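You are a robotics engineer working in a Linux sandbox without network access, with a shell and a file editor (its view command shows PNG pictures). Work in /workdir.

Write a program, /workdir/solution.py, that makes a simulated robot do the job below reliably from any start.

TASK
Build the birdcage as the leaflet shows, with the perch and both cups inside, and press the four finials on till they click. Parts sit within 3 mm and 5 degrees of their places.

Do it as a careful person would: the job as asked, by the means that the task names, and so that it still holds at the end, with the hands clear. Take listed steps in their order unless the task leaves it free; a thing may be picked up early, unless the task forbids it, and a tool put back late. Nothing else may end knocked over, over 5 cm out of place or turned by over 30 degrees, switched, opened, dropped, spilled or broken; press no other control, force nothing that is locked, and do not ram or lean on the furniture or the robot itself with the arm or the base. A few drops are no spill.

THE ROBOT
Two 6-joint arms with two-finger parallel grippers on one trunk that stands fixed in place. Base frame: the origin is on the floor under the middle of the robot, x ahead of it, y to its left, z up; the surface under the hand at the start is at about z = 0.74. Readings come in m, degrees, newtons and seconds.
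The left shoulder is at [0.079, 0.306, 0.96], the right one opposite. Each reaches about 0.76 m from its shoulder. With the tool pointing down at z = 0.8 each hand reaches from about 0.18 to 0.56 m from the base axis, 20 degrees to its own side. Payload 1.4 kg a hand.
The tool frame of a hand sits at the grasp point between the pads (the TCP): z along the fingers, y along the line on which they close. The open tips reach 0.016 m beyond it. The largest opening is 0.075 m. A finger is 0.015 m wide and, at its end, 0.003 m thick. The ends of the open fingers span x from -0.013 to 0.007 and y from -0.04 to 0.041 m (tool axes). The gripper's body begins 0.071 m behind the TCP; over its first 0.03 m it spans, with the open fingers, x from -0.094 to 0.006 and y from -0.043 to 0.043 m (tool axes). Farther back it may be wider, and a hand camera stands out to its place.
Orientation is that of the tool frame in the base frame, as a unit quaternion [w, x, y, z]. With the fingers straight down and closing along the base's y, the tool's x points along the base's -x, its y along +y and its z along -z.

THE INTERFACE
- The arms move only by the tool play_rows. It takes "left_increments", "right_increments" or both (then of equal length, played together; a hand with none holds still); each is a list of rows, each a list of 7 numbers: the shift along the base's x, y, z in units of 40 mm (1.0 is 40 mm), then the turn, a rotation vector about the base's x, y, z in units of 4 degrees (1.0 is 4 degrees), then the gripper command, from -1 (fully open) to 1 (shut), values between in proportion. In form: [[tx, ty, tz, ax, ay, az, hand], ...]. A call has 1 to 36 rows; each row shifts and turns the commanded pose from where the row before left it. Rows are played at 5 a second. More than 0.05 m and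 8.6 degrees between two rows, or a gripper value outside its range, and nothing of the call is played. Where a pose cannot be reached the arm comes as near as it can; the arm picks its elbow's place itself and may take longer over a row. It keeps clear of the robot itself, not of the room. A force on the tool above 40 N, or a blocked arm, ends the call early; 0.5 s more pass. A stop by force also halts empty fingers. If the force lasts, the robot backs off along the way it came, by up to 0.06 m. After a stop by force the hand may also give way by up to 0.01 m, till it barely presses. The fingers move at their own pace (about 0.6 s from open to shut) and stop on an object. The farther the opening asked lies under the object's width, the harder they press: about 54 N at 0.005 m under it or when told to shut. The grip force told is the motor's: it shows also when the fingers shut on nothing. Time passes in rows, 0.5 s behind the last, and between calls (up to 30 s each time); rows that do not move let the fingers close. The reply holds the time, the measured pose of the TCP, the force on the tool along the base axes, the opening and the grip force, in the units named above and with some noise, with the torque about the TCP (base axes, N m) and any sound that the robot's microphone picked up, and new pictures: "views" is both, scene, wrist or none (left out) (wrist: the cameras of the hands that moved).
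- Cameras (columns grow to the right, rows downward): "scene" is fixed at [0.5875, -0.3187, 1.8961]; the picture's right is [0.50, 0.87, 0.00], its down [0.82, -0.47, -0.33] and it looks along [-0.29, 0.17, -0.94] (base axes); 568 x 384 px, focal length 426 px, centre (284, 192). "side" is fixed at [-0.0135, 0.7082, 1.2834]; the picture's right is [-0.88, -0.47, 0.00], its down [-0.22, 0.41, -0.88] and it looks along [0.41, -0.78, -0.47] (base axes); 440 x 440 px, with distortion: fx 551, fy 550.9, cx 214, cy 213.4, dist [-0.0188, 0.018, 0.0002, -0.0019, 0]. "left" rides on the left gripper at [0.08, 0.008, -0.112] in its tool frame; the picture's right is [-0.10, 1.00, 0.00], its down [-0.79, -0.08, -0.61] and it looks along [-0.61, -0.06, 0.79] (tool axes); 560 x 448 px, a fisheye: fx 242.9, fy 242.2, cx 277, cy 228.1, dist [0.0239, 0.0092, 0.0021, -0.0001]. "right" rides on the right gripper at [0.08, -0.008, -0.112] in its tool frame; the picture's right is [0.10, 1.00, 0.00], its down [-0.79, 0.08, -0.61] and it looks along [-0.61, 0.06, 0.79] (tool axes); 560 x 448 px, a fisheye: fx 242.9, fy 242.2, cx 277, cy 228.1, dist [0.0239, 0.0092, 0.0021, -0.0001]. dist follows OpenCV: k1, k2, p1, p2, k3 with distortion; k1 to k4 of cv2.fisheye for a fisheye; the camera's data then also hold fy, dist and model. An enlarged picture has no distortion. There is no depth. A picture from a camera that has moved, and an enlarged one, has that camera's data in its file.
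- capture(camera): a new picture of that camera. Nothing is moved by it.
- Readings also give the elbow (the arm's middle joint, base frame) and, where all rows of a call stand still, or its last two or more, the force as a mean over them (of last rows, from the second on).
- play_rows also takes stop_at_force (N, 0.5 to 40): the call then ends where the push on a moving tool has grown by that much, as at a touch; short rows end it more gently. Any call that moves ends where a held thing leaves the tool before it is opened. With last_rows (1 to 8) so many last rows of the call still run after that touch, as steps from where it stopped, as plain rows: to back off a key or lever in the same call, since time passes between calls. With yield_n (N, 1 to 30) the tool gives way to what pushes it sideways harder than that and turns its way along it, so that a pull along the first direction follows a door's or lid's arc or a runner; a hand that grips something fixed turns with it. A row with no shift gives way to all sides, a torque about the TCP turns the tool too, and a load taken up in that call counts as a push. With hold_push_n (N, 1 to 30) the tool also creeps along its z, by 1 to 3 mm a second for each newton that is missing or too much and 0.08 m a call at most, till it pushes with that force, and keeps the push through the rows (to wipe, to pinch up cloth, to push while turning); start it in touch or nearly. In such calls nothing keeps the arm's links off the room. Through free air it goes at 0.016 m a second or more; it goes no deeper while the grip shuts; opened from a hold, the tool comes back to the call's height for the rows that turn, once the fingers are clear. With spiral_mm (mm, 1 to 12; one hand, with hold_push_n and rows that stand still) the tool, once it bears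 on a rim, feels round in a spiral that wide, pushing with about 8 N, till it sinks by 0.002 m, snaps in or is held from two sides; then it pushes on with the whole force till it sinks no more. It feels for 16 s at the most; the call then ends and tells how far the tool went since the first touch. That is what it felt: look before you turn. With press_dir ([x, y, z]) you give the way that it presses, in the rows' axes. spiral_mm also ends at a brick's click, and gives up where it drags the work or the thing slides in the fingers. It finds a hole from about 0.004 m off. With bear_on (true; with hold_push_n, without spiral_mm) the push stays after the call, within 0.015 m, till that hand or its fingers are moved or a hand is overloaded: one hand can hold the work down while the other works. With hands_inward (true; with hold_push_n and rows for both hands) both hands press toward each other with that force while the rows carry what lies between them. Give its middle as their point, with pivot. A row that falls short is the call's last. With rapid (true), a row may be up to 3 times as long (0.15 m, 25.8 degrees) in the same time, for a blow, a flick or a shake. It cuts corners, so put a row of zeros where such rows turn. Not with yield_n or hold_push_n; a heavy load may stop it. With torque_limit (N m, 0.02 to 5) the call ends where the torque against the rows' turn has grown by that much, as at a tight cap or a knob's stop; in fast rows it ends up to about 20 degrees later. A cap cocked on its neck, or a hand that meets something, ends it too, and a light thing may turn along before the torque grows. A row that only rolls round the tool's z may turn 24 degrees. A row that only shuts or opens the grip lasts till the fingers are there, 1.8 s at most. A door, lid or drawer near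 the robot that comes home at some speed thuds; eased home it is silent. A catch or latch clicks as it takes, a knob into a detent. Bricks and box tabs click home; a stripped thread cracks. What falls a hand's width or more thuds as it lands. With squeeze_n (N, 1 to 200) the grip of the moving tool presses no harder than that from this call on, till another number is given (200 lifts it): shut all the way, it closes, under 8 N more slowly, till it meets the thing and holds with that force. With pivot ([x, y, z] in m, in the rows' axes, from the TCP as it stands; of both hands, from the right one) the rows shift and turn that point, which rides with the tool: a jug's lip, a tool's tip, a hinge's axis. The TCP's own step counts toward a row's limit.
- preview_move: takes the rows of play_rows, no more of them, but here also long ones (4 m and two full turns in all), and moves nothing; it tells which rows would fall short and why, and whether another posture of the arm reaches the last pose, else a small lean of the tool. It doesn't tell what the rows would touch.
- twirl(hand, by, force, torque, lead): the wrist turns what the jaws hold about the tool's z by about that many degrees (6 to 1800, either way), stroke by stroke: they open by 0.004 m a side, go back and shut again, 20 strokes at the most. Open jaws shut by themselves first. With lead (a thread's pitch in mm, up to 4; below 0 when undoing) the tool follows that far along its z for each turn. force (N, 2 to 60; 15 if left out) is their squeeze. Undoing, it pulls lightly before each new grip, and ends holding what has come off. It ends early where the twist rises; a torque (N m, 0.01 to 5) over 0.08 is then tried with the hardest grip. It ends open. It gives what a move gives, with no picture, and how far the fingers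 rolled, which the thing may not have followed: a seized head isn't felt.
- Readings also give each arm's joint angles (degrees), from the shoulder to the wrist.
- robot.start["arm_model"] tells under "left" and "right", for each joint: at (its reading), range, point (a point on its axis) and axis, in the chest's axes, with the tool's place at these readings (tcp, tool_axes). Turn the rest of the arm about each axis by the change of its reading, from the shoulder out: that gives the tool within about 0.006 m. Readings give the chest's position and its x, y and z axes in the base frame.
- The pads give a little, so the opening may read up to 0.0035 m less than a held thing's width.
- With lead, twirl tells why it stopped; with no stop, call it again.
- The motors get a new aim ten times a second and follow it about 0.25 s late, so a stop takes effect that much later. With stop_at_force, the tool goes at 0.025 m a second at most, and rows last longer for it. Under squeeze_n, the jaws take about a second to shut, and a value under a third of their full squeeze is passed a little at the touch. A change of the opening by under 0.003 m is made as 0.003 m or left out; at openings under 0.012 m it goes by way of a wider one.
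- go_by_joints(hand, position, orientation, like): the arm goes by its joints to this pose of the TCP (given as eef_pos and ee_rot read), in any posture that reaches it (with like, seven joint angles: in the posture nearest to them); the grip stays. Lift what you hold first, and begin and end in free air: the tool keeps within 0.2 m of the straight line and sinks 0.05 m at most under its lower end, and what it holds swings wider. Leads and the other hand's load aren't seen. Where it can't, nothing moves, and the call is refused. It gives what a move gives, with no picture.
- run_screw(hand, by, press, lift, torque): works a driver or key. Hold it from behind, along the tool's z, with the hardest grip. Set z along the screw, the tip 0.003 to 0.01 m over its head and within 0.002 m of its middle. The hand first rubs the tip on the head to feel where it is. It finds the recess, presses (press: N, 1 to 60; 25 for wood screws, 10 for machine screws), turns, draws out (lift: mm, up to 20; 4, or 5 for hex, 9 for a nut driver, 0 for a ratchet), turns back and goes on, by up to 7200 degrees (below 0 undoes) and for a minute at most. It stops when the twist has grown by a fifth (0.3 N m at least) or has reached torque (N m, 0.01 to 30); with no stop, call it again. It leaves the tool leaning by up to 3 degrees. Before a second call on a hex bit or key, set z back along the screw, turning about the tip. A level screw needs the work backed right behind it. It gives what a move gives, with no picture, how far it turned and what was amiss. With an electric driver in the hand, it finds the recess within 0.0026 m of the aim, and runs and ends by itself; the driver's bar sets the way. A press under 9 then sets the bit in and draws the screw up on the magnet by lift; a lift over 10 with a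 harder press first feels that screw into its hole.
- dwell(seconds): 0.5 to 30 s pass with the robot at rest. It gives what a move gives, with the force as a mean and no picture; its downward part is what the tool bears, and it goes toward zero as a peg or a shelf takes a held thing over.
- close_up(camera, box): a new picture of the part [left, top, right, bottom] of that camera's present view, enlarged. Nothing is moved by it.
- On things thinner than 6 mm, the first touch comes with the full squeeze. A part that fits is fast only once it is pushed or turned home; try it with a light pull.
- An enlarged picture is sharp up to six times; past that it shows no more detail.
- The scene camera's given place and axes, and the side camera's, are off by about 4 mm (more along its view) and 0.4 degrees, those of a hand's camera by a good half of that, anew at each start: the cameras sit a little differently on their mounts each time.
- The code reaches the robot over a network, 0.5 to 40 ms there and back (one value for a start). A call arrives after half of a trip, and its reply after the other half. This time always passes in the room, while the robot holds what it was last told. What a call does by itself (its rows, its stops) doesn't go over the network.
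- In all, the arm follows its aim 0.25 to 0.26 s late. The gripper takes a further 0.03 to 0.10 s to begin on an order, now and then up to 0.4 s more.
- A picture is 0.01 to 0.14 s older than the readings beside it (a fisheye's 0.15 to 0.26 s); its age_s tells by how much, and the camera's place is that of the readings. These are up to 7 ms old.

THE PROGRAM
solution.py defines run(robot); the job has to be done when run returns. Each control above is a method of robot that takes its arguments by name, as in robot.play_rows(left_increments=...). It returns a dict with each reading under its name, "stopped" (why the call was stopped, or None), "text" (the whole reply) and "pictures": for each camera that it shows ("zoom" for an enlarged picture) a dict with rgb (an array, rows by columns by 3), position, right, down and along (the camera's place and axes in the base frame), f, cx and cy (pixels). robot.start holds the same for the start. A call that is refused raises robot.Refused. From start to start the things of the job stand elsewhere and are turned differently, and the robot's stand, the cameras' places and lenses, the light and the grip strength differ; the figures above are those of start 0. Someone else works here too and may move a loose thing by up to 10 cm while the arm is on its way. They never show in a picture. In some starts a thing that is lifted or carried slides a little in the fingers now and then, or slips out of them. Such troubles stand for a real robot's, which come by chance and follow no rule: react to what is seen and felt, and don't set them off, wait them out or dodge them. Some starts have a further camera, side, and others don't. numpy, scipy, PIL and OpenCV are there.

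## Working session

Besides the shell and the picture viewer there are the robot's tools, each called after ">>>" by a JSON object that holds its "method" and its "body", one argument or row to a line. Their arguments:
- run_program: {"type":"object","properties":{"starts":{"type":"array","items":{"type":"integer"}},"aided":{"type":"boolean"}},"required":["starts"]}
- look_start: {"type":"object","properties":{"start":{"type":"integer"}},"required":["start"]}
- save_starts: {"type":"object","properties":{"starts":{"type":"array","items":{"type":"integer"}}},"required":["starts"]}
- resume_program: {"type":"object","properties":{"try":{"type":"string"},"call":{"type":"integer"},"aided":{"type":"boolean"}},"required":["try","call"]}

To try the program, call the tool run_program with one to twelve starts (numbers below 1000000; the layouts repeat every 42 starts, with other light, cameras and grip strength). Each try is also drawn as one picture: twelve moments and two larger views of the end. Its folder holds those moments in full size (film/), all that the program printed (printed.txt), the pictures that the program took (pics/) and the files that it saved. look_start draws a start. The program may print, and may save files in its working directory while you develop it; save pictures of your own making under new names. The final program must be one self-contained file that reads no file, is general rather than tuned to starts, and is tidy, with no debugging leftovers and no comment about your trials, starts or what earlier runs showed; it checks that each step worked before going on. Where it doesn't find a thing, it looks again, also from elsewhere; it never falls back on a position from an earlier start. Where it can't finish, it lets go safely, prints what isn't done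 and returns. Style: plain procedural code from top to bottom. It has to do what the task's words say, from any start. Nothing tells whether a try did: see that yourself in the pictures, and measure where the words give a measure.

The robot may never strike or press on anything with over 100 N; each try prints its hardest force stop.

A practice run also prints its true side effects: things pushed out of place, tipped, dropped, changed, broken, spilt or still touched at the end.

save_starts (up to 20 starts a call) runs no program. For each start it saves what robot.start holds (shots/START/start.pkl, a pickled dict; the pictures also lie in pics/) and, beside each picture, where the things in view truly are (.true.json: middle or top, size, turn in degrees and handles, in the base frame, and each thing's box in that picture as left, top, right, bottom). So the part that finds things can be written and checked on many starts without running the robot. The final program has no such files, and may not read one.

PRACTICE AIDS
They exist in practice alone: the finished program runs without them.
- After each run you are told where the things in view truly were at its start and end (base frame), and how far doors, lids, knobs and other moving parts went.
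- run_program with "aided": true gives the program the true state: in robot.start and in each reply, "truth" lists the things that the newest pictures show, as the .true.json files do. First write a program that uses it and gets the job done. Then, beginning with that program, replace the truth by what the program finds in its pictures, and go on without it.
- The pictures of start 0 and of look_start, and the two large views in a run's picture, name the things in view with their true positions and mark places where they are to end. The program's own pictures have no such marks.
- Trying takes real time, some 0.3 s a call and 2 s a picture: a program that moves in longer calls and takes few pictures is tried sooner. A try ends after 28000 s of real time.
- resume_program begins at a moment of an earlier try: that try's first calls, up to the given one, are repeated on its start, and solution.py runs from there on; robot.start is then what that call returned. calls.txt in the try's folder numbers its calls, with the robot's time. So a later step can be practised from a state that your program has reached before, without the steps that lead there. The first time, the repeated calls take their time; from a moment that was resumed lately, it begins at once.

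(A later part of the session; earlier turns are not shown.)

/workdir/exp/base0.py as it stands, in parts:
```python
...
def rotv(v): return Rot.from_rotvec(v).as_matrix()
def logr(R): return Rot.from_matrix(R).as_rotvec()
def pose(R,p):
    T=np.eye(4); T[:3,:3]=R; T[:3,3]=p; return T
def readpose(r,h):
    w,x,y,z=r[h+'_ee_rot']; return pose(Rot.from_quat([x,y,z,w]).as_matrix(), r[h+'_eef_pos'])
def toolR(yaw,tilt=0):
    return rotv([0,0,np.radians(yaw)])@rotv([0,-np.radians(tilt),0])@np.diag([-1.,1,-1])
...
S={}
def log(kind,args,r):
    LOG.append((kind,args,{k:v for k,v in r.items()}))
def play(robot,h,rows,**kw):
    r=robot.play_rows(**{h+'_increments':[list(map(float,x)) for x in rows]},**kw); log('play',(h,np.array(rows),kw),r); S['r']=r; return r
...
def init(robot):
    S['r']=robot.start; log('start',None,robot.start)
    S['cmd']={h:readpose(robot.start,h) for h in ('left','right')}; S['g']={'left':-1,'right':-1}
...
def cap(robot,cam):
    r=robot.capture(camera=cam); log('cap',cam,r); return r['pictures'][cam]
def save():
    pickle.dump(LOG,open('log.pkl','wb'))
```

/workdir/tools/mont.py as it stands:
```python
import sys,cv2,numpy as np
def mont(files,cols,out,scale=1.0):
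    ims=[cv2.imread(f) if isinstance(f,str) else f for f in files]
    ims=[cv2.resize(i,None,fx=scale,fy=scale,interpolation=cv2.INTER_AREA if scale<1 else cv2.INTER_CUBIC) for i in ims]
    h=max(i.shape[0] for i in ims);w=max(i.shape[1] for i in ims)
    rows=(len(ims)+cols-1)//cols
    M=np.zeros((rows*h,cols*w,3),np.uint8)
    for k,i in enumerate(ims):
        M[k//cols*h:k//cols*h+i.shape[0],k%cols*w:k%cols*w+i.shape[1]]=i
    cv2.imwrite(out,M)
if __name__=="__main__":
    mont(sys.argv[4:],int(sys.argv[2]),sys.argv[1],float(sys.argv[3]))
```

```bash
cd /workdir; d=$(ls -d runs/* | tail -1); echo $d; cat $d/printed.txt | cut -c1-250; ls $d $d/pics; python3 tools/mont.py my/m.png 3 1.0 $(ls $d/pics/*.png | grep -v 000_)
```

```text
runs/006_start7
left t 1.6 err [-0.5 -0.1 -1.3] [ 0.23 -0.34 -0.11] q [-8.1, 9.4, 0.0, 94.7, 75.6, 90.1, -8.2] F [-2.1, -1.0, -1.4] None
clock: 1.6
left_eef_pos: [0.3295, 0.3449, 0.9787]
left_ee_rot: [0.003, 0.001, 1.0, 0.002]
left_force: [-2.1, -1.0, -1.4]
left_torque: [-0.01, -0.06, -0.04]
left_opening: 0.0749
left_gripper_force: 0.1
left_joint angles: [-8.1, 9.4, 0.0, 94.7, 75.6, 90.1, -8.2]
left_elbow: [0.1219, 0.309, 1.22]
right_eef_pos: [0.3442, -0.1935, 0.9638]
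right_ee_rot: [0.0, 0.0, 1.0, 0.002]
right_force: [-0.2, 0.6, 0.1]
right_torque: [-0.02, 0.01, 0.03]
right_opening: 0.0749
right_gripper_force: 0.1
right_joint angles: [17.9, 16.0, 0.0, 90.0, 74.0, 89.8, 17.9]
right_elbow: [0.148, -0.271, 1.2139]
left joints allow a turn about the tool's z of: [110.0, -130.0]
chest position: [-0.0, -0.0, 0.9601]
chest axes: [[1.0, 0.0, 0.0], [0.0, 1.0, 0.0], [0.0, 0.0, 1.0]]
head pan, tilt: [-0.8, 63.3]
left t 2.3 err [-0.5 -0.1 -1.3] [ 0.23 -0.34 -0.11] q [-8.1, 9.4, 0.0, 94.6, 75.6, 90.1, -8.2] F [-2.2, 0.2, -0.8] None
left t 3.0 err [-0.5 -0.1 -1.3] [ 0.23 -0.34 -0.11] q [-8.1, 9.4, 0.0, 94.6, 75.6, 90.1, -8.2] F [-2.0, -0.1, -0.5] None
left t 3.8 err [-0.4 -0.1 -1.3] [ 0.23 -0.46 -0.11] q [-8.1, 9.4, 0.0, 94.6, 75.6, 90.1, -8.2] F [-1.6, -0.4, -1.1] None
left t 4.5 err [-0.6  0.  -0.4] [ 0.11 -0.23  0.  ] q [-8.1, 9.7, 0.0, 94.1, 76.0, 90.1, -8.1] F [-3.6, -1.0, -2.4] None
left t 5.3 err [-1.4  0.1 -0.2] [ 0.23 -0.34 -0.11] q [-8.1, 9.7, 0.0, 94.1, 76.0, 90.1, -8.2] F [-2.4, -0.7, -0.4] None
left t 6.0 err [-0.5  0.3 -0.2] [ 0.11 -0.34  0.  ] q [-8.1, 10.1, 0.0, 93.5, 76.1, 90.1, -8.1] F [-2.3, 0.0, -0.7] None
left t 6.8 err [-0.1 -0.6  1.3] [ 0.11 -0.23 -0.11] q [-7.9, 10.4, 0.0, 92.9, 76.5, 90.1, -7.9] F [-2.6, -0.3, -0.4] None
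left t 7.5 err [-0.8 -0.1  0.8] [ 0.11 -0.23  0.  ] q [-8.0, 10.5, 0.0, 92.9, 76.4, 90.1, -8.0] F [-0.4, 0.7, 0.6] None
left t 8.2 err [-0.6  0.8  0.6] [ 0.   -0.11  0.23] q [-8.2, 10.9, 0.0, 92.5, 76.5, 90.0, -8.0] F [-3.3, -0.4, -0.7] None
left t 9.0 err [-0.7  0.9  0.8] [ 0.11 -0.23  0.11] q [-8.1, 11.1, 0.0, 92.2, 76.5, 90.1, -8.0] F [-2.6, 0.3, -0.8] None
left t 9.7 err [-0.1  0.5  0.4] [ 0.11 -0.23  0.11] q [-8.1, 11.3, 0.0, 92.0, 76.5, 90.1, -8.0] F [-1.7, -0.6, -0.6] None
left t 10.5 err [0.6 0.5 0.3] [ 0.11 -0.23  0.11] q [-8.1, 11.3, 0.0, 92.0, 76.5, 90.1, -8.0] F [1.8, -0.2, 1.2] None
left t 11.2 err [-0.7  0.6 -1. ] [0.11 0.11 0.11] q [-8.1, 11.0, 0.0, 92.6, 76.4, 90.1, -8.0] F [2.4, 0.5, 1.1] None
left t 11.9 err [ 0.1  0.5 -0.7] [0.11 0.11 0.11] q [-8.1, 11.0, 0.0, 92.6, 76.4, 90.1, -8.0] F [0.9, -0.1, 0.2] None
left t 12.7 err [-0.1  0.5 -0.7] [0.11 0.11 0.11] q [-8.1, 10.8, 0.0, 93.0, 76.3, 90.1, -8.0] F [1.7, 0.0, 0.7] None
left t 13.4 err [-1.1  0.2 -0.9] [0.11 0.11 0.11] q [-8.1, 10.4, 0.0, 93.5, 76.3, 90.1, -8.0] F [2.8, -0.2, 0.6] None
left t 14.2 err [-0.9  0.5 -1.1] [0.11 0.11 0.23] q [-8.2, 10.1, 0.0, 93.8, 76.2, 90.1, -8.0] F [3.7, 1.4, 0.9] None
left t 14.9 err [-0.6  0.2 -1.1] [0.11 0.11 0.23] q [-8.2, 10.0, 0.0, 94.0, 76.1, 90.1, -8.0] F [2.5, 0.4, 1.3] None
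left t 15.6 err [ 0.3  0.2 -1.1] [0.11 0.11 0.11] q [-8.2, 10.0, 0.0, 94.0, 76.2, 90.1, -8.0] F [1.1, -0.2, 0.6] None
left t 16.4 err [ 0.   0.8 -0.6] [0.11 0.   0.11] q [-8.1, 9.8, 0.0, 94.1, 76.1, 90.1, -8.0] F [2.3, 0.3, -0.4] None
left t 17.1 err [-0.3  0.4 -0.2] [0.11 0.   0.  ] q [-7.8, 9.8, 0.0, 94.0, 76.2, 90.1, -7.8] F [0.8, 0.1, 0.0] None
left t 17.9 err [-0.2  0.6 -0.5] [0.11 0.   0.  ] q [-7.7, 9.7, 0.0, 94.1, 76.2, 90.1, -7.7] F [2.6, 0.9, 0.8] None
left t 18.6 err [-0.5  0.3 -0.7] [ 0.11  0.11 -0.11] q [-7.4, 9.7, 0.0, 94.2, 76.2, 90.1, -7.5] F [2.2, 1.4, 1.2] None
left t 19.4 err [-0.2  0.2 -0.6] [ 0.11  0.11 -0.11] q [-7.3, 9.7, 0.0, 94.2, 76.2, 90.1, -7.3] F [-0.9, 0.9, -0.4] None
left t 20.1 err [ 0.1  0.3 -0.6] [ 0.    0.11 -0.11] q [-7.1, 9.7, 0.0, 94.2, 76.2, 90.1, -7.2] F [-1.1, 0.0, -1.3] None
left t 20.8 err [-0.1  0.3 -0.2] [ 0.11  0.   -0.11] q [-6.9, 9.6, 0.0, 94.2, 76.2, 90.1, -7.0] F [0.7, 0.1, -1.0] None
left t 21.6 err [-0.3 -0.5 -0.3] [ 0.    0.   -0.11] q [-6.6, 9.6, 0.0, 94.3, 76.2, 90.1, -6.7] F [2.6, -0.7, 0.8] None
left t 22.3 err [ 0.1 -0.2  0.2] [0.   0.   0.11] q [-6.9, 9.6, 0.0, 94.2, 76.3, 90.1, -6.7] F [-0.1, 0.6, -0.8] None
left t 23.0 err [-0.3 -0.3 -0.2] [0.11 0.   0.23] q [-7.0, 9.6, 0.0, 94.2, 76.2, 90.1, -6.8] F [-0.4, -1.2, -0.7] None
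left t 23.8 err [-0.6  0.3  0.1] [0.11 0.   0.23] q [-7.3, 9.6, 0.0, 94.2, 76.2, 90.1, -7.1] F [0.7, 0.5, 0.9] None
left t 24.5 err [-0.7 -0.3  0.1] [0.11 0.   0.23] q [-7.3, 9.6, 0.0, 94.2, 76.2, 90.1, -7.2] F [0.9, -0.9, 0.4] None
left t 25.3 err [-0.5 -1.1  0.3] [0.11 0.   0.23] q [-7.4, 9.6, 0.0, 94.1, 76.3, 90.1, -7.2] F [0.3, 0.4, -0.8] None
left t 26.0 err [-0.4 -0.7  0.3] [0.11 0.   0.23] q [-7.7, 9.6, 0.0, 94.1, 76.3, 90.1, -7.5] F [0.4, -0.3, -0.9] None
left t 26.7 err [-0.4 -0.1  0.8] [ 0.11 -0.11  0.23] q [-8.0, 9.6, 0.0, 93.9, 76.4, 90.1, -7.7] F [-1.0, -0.7, -0.5] None
left t 27.5 err [-0.2  0.   0.4] [0.11 0.   0.23] q [-8.2, 9.7, 0.0, 93.9, 76.3, 90.1, -7.9] F [0.5, 0.0, 0.6] None
wall 14.174354553222656
left t 28.6 err [-74.7  -1.   11. ] [  0.02 -12.43   0.11] q [-6.4, 29.8, 0.0, 70.7, 87.0, 90.9, -6.3] F [-3.2, 0.0, -2.0] None
{'position': array([0.321 , 0.3516, 1.0923]), 'right': array([ 0.0959,  0.9953, -0.0117]), 'down': array([ 0.8602, -0.077 ,  0.5041]), 'along': array([ 0.5009, -0.0584, -0.8636]), 'f': 438.2, 'cx': 271.4, 'cy': 445.8, 'age_s': 0.184}
left t 31.0 err [-77.2   1.1  12. ] [  0.19 -11.47   0.17] q [-19.8, -44.8, 0.0, 147.4, 37.6, 77.4, -15.0] F [1.5, -1.4, 2.4] None
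left t 32.2 err [-75.    1.   11.5] [  0.38 -11.84   0.34] q [-19.4, -42.0, 0.0, 130.8, 51.0, 77.6, -14.7] F [-0.9, -0.7, -1.9] None
left t 35.3 err [-78.5  -9.9  15.2] [-10.79  -4.84   6.2 ] q [-45.5, 9.5, 0.0, 99.0, 87.7, 50.9, -115.2] F [-1.0, -3.1, -1.8] None
right t 38.7 err [-1.1 -0.3 -0.4] [-0.12 -0.22 -0.28] q [33.2, 11.4, 0.0, 118.9, 10.7, 65.3, -27.7] F [1.2, -0.5, -0.4] None
wall 26.19137692451477
{'stopped': None, 'text': 'right hand would fall short: row 2 (row 2: the arm is stretched; short by 0.173 m and 0.0 degrees; no clear posture reaches the last pose from here)', 'right hand would fall short': 'row 2 (row 2: the arm is stretched; shor
runs/006_start7:
calls.txt
film
film.png
log.pkl
pics
printed.txt
solution.py

runs/006_start7/pics:
000_left.json
000_left.png
000_right.json
000_right.png
000_scene.json
000_scene.png
000_side.json
000_side.png
043_left.json
043_left.png
044_zoom.json
044_zoom.png
047_left.json
047_left.png
048_zoom.json
048_zoom.png
051_left.json
051_left.png
052_zoom.json
052_zoom.png
055_right.json
055_right.png
056_zoom.json
056_zoom.png
```

View /workdir/my/m.png

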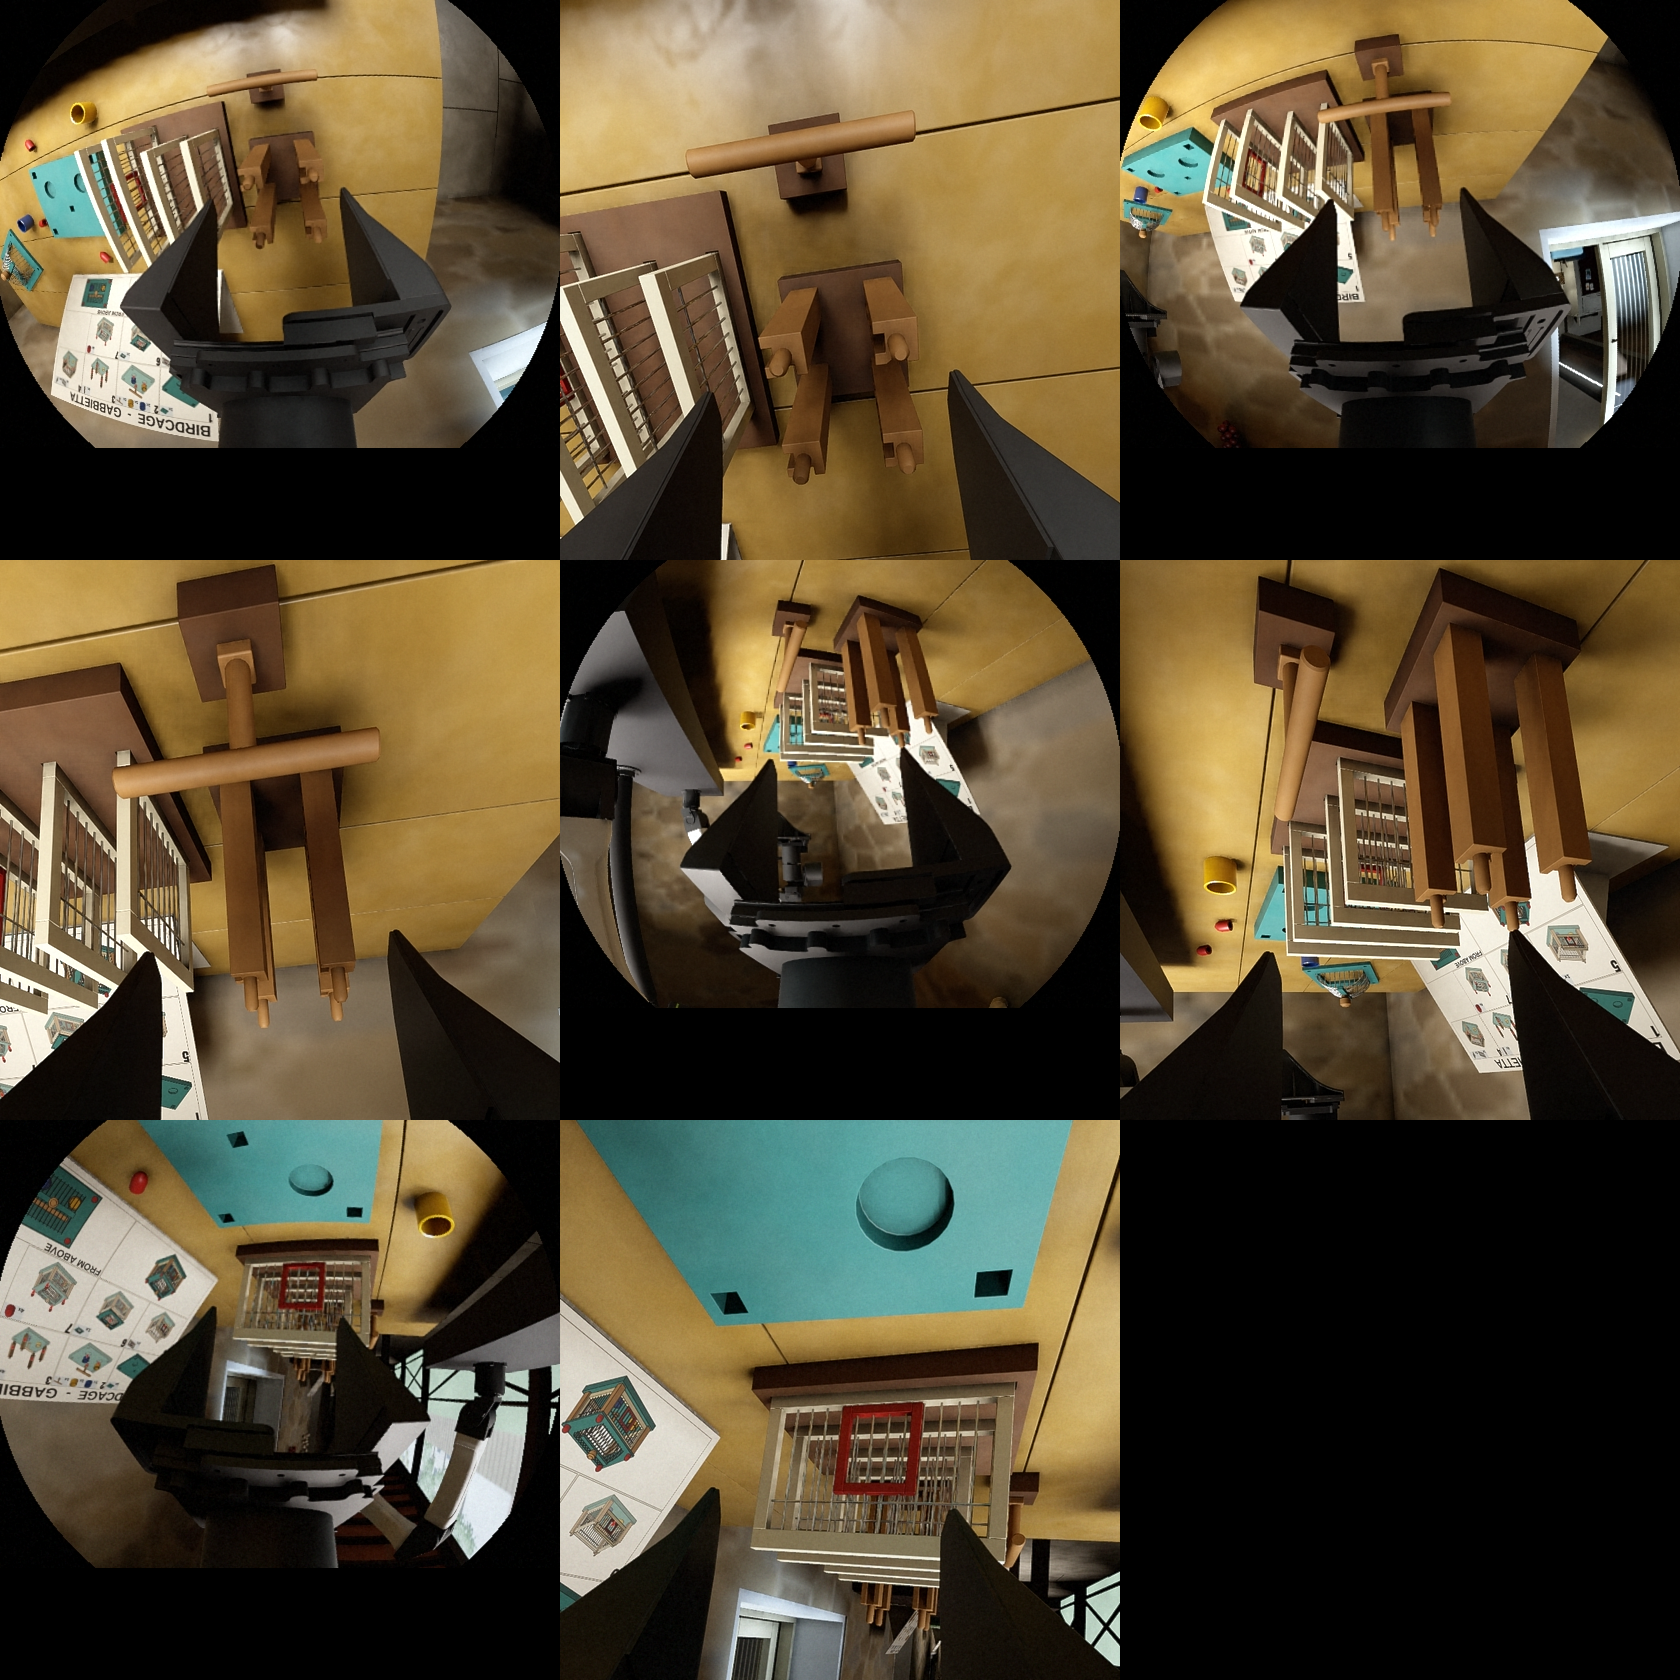

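```bash
cd /workdir
python3 - <<'E'
import cv2,numpy as np,json
d='runs/005_start7/pics/'
im=cv2.imread(d+'009_zoom.png'); c=json.load(open(d+'009_zoom.json'))
P=np.array(c['position']);R=np.array([c['right'],c['down'],c['along']])
# ortho view at z=.764, 4 px/mm
s=5
yaw=np.radians(-94)
u,v=np.meshgrid((np.arange(230*s)-115*s)/s/1000,(90*s-np.arange(180*s))/s/1000)
X=np.stack([.396+u*np.cos(yaw)-v*np.sin(yaw),-.065+u*np.sin(yaw)+v*np.cos(yaw),0*u+.764],-1)
C=(X-P)@R.T
o=cv2.remap(im,(c['cx']+c['f']*C[...,0]/C[...,2]).astype('f4'),(c['cy']+c['f']*C[...,1]/C[...,2]).astype('f4'),cv2.INTER_CUBIC)
cv2.imwrite('my/m.png',o)
E
```

```text
(no output)
```

View /workdir/my/m.png

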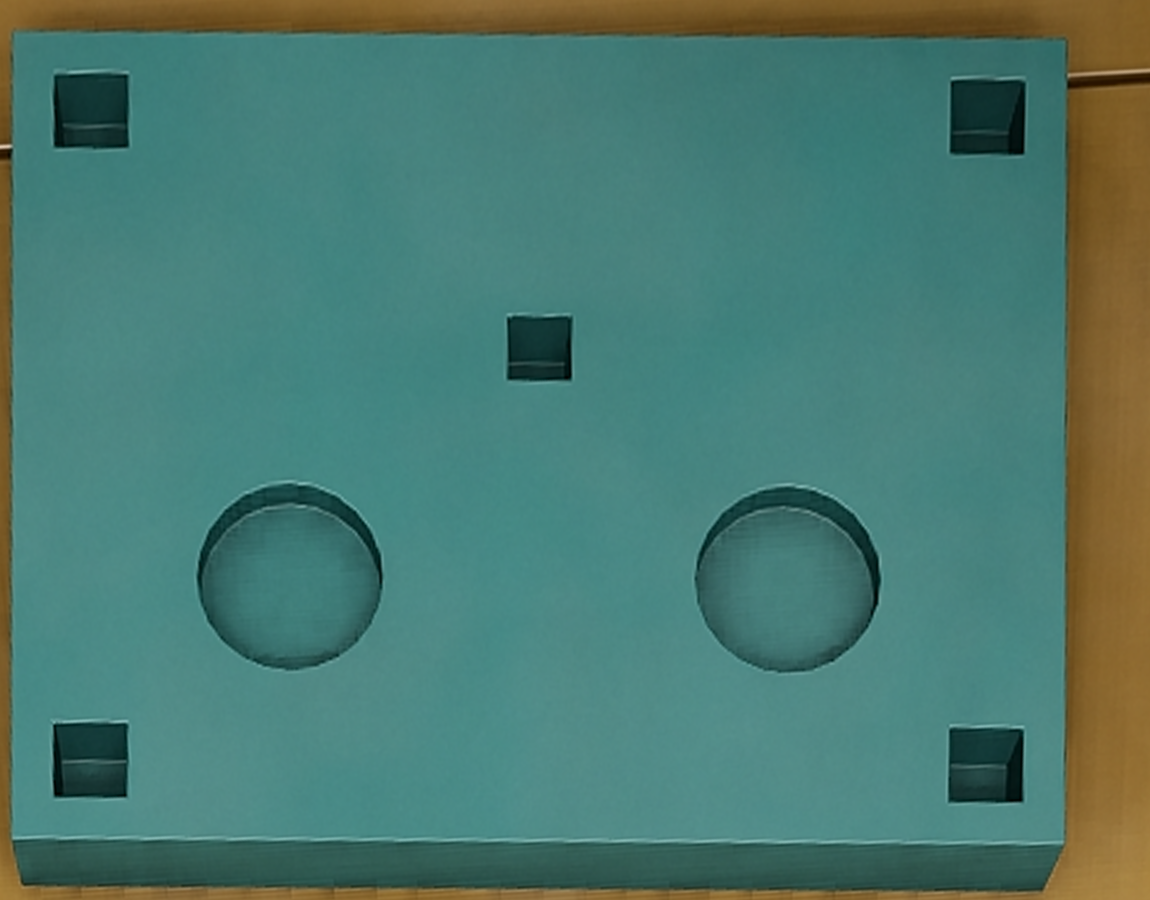

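```bash
cd /workdir; python3 - <<'E'
import pickle,numpy as np
np.set_printoptions(precision=4,suppress=True,linewidth=200)
for h in ('left','right'):
    out=[]
    for s in range(42):
        m=pickle.load(open(f'shots/{s}/start.pkl','rb'))['arm_model'][h]
        P=np.array(m['point']);A=np.array(m['axis']);q=np.array(m['at']);tcp=np.array(m['tcp']);TA=np.array(m['tool_axes'])
        az=np.arctan2(-A[1,0],A[1,1]); r=np.array([np.cos(az),np.sin(az),0]); l=A[1]
        pl=lambda v:(v@r,v[2])
        u=pl(P[3]-P[1]); f=pl(P[4]-P[3])
        # W closest pt of axis5 to axis6
        M=np.stack([A[5],-A[6]],1); t=np.linalg.lstsq(M,P[6]-P[5],rcond=None)[0]; W=P[5]+t[0]*A[5]; gap=np.linalg.norm(W-P[6]-t[1]*A[6])
        k=pl(W-P[4])
        out.append([*P[0][:2],np.degrees(az)+(q[0] if h=='left' else -q[0]),pl(P[1]-P[0])[0],P[1][2],np.hypot(*u),np.degrees(np.arctan2(*u))-q[1],np.hypot(*f),np.degrees(np.arctan2(*f))-q[1]-q[3],np.hypot(*k),(np.degrees(np.arctan2(*k))-q[1]-q[3]-q[4]+180)%360-180,(W-P[0])@l,gap,*(TA@(tcp-W)),*(TA@A[6])])
    out=np.array(out);print(h,out.mean(0));print(out.std(0))
s=pickle.load(open(f'shots/0/start.pkl','rb'))
from scipy.spatial.transform import Rotation as Rot
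for h in ('left','right'):
    o=[]
    for k in range(42):
        s=pickle.load(open(f'shots/{k}/start.pkl','rb'));p=s['pictures'][h]
        w,x,y,z=s[h+'_ee_rot'];R=Rot.from_quat([x,y,z,w]).as_matrix()
        o.append([*(R.T@(p['position']-s[h+'_eef_pos'])),*(R.T@p['right']),*(R.T@p['down']),*(R.T@p['along']),p['f'],p['cx'],p['cy'],*p['dist']])
    print(np.mean(o,0));print(np.std(o,0))
E
```

```text
left [  0.06     0.3     -0.0004   0.02     0.       0.264    0.       0.2522 -13.7595   0.074   -0.0045  -0.       0.       0.044    0.       0.1663  -0.       0.      -1.    ]
[0.     0.     0.0033 0.     0.     0.     0.0075 0.     0.0101 0.     0.031  0.     0.     0.     0.     0.     0.     0.     0.0001]
right [  0.06    -0.3      0.0002   0.02     0.       0.264   -0.0003   0.2523 -13.7609   0.074    0.0037   0.       0.       0.044   -0.       0.1663   0.       0.       1.    ]
[0.     0.     0.0036 0.     0.     0.     0.0093 0.     0.0115 0.     0.0343 0.     0.     0.     0.     0.     0.     0.     0.    ]
[  0.0795   0.0078  -0.1119  -0.0974   0.9953  -0.0003  -0.7869  -0.0772  -0.6122  -0.6093  -0.0594   0.7907 242.9    277.     228.1      0.0239   0.0092   0.0021  -0.0001]
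[0.0003 0.0004 0.0001 0.0009 0.0001 0.0012 0.0007 0.0011 0.0009 0.0009 0.0011 0.0007 0.     0.     0.     0.     0.     0.     0.    ]
[  0.0795  -0.0077  -0.1111   0.0975   0.9952   0.0003  -0.787    0.0773  -0.6121  -0.6092   0.0594   0.7908 242.9    277.     228.1      0.0239   0.0092   0.0021  -0.0001]
[0.0002 0.0002 0.0002 0.0009 0.0001 0.0012 0.0007 0.001  0.0009 0.0009 0.0011 0.0007 0.     0.     0.     0.     0.     0.     0.    ]
```

```bash
cd /workdir
cat > exp/kin.py <<'E'
SIDE = {'left': 1, 'right': -1}
LO = np.radians([-140, -88, 2, -88, -88, -118]); HI = np.radians([140, 118, 175, 88, 88, 118])
def ik(hand, T):
    T=np.asarray(T); R=T[...,:3,:3]; z=R[...,2]; x=R[...,0]
    W=T[...,:3,3]-0.044*x-0.1663*z-[0.06,0.3*SIDE[hand],0.96]
    az=np.arctan2(W[...,1],W[...,0]); c,s=np.cos(az),np.sin(az)
    zr,zl=z[...,0]*c+z[...,1]*s,-z[...,0]*s+z[...,1]*c
    pitch=np.arctan2(zr,z[...,2])%(2*np.pi); yaw=np.arcsin(np.clip(zl,-1,1))
    ax=np.stack([np.cos(pitch)*c,np.cos(pitch)*s,-np.sin(pitch)],-1)
    roll=np.arctan2((ax*np.cross(x,z)).sum(-1),(ax*x).sum(-1))
    r=np.hypot(W[...,0],W[...,1])-0.02-0.074*np.sin(pitch); h=W[...,2]-0.074*np.cos(pitch)
    k=(r*r+h*h-0.264**2-0.2523**2)/(2*0.264*0.2523)
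    e=np.arccos(np.clip(k,-1,1))
    q2=np.arctan2(r,h)-np.arctan2(0.2523*np.sin(e),0.264+0.2523*np.cos(e))
    q3=np.where(k>1,-k,e+np.radians(13.76))
    return np.stack([az,q2,q3,pitch-q2-q3,yaw,roll],-1)
def fk(hand,q,links=False):
    T=pose(rotv([0,0,q[0]]),[0.06,0.3*SIDE[hand],0.96]); out=[T]
    for R,p in ((rotv([0,q[1],0]),[0.02,0,0]),(rotv([0,q[2],0]),[0,0,0.264]),(rotv([0,q[3],0]),[-0.06,0,0.245]),(rotv([-q[4],0,0]),[0,0,0.074]),(rotv([0,0,q[5]]),[0,0,0]),(np.eye(3),[0.044,0,0.1663])):
        T=T@pose(R,p); out.append(T)
    return out if links else T
def margin(q): return np.degrees(np.minimum(q-LO-np.radians([0,0,25,0,0,0]),HI-q).min(-1))
E
cat > /tmp/t.py <<'E'
exec(open('exp/base0.py').read());exec(open('exp/kin.py').read())
L=pickle.load(open('runs/006_start7/log.pkl','rb'))
for k,a,r in L[-12:]:
    if k=='play':
        h=a[0];T=readpose(r,h);q=ik(h,T);print(h,np.degrees(q).round(1),r[h+'_joint angles'],np.abs(fk(h,q)-T).max())
E
python3 /tmp/t.py
```

```text
left [ 19.9 -44.8 147.4  37.6 -12.8  15.1] [-19.8, -44.8, 0.0, 147.4, 37.6, 77.4, -15.0] 5.6519826097944925e-05
left [ 19.4 -42.1 130.9  50.9 -12.3  14.6] [-19.4, -42.0, 0.0, 130.8, 51.0, 77.6, -14.7] 5.5552737113273576e-05
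left [ 45.5   9.5  99.   87.7 -39.1 115.1] [-45.5, 9.5, 0.0, 99.0, 87.7, 50.9, -115.2] 4.244893182864251e-05
right [ 33.2  11.5 118.8  10.9  24.7 -27.8] [33.2, 11.4, 0.0, 118.9, 10.7, 65.3, -27.7] 4.363718510619341e-05
```

```bash
cd /workdir; cat > exp/calib.py <<'E'
CAM=pose(np.array([[0,-0.79,-0.61],[1,0,0],[0,-0.61,0.79]]),[0.08,0,-0.112])
def low(h,q):
    T=fk(h,q); P=np.array([[0,0,.02],[.1,0,-.1],[-.1,0,-.07],[0,.06,-.06],[0,-.06,-.06]])@T[:3,:3].T+T[:3,3]
    return P
def jmove(robot,h,q1,g=-1,tail=1):
    q0=ik(h,S['cmd'][h]); n=int(np.ceil(np.abs(np.degrees(q1-q0)).max()/3.5))+1
    C=S['cmd'][h]; rows=[]
    for s in np.linspace(0,1,n+1)[1:]:
        T=fk(h,q0+(q1-q0)*s); rows.append([*((T[:3,3]-C[:3,3])/.04),*(np.degrees(logr(T[:3,:3]@C[:3,:3].T))/4),g]); C=T
    rows+=[[0]*6+[g]]*tail
    for i in range(0,len(rows),36): r=play(robot,h,rows[i:i+36])
    S['cmd'][h]=C; M=readpose(r,h)
    print(h,'t',r['clock'],np.round((M[:3,3]-C[:3,3])*1000,1),np.round(np.degrees(ik(h,M)-q1),2),r[h+'_force'],r['stopped'])
def park(h): return np.radians([60*SIDE[h],-30,110,70,0,0])
def run(robot):
    init(robot); rng=np.random.default_rng(0)
    tr={t['name']:t for t in robot.start['truth']}; F=np.array(tr['cage floor']['centre']); door=tr['door panel']['centre']
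    for h in ('left','right'): jmove(robot,h,park(h))
    cap(robot,'scene')
    for h in ('right','left'):
        n=0
        for it in range(100000):
            p=F+rng.uniform([-.2,-.15,.08],[.1,.2,.28])
            T=pose(toolR(rng.uniform(-130,130),rng.uniform(-25,45)),p); q=ik(h,T)
            if margin(q)<5: continue
            C=T@CAM; d=C[:3,:3].T@(F-C[:3,3]); d/=np.linalg.norm(d)
            if abs(d[0])>0.4 or d[1]>-0.05 or d[1]<-0.55: continue
            q0=ik(h,S['cmd'][h]); ok=True
            for s in np.linspace(0,1,15):
                P=low(h,q0+(q-q0)*s)
                if (P[:,2]<np.where(P[:,1]>door[1]-.07,.95,.86)).any() or (P[:,0]>door[0]+.12).any() or (P[:,0]<.17).any() and n: ok=False
            if not ok: continue
            jmove(robot,h,q); cap(robot,h); n+=1
            if n>=24: break
        jmove(robot,h,ik(h,pose(toolR(0,10),[.3,.2*SIDE[h],1.02])))
        jmove(robot,h,park(h))
    save()
E
cat exp/base0.py exp/kin.py exp/calib.py > solution.py
```

```text
(no output)
```

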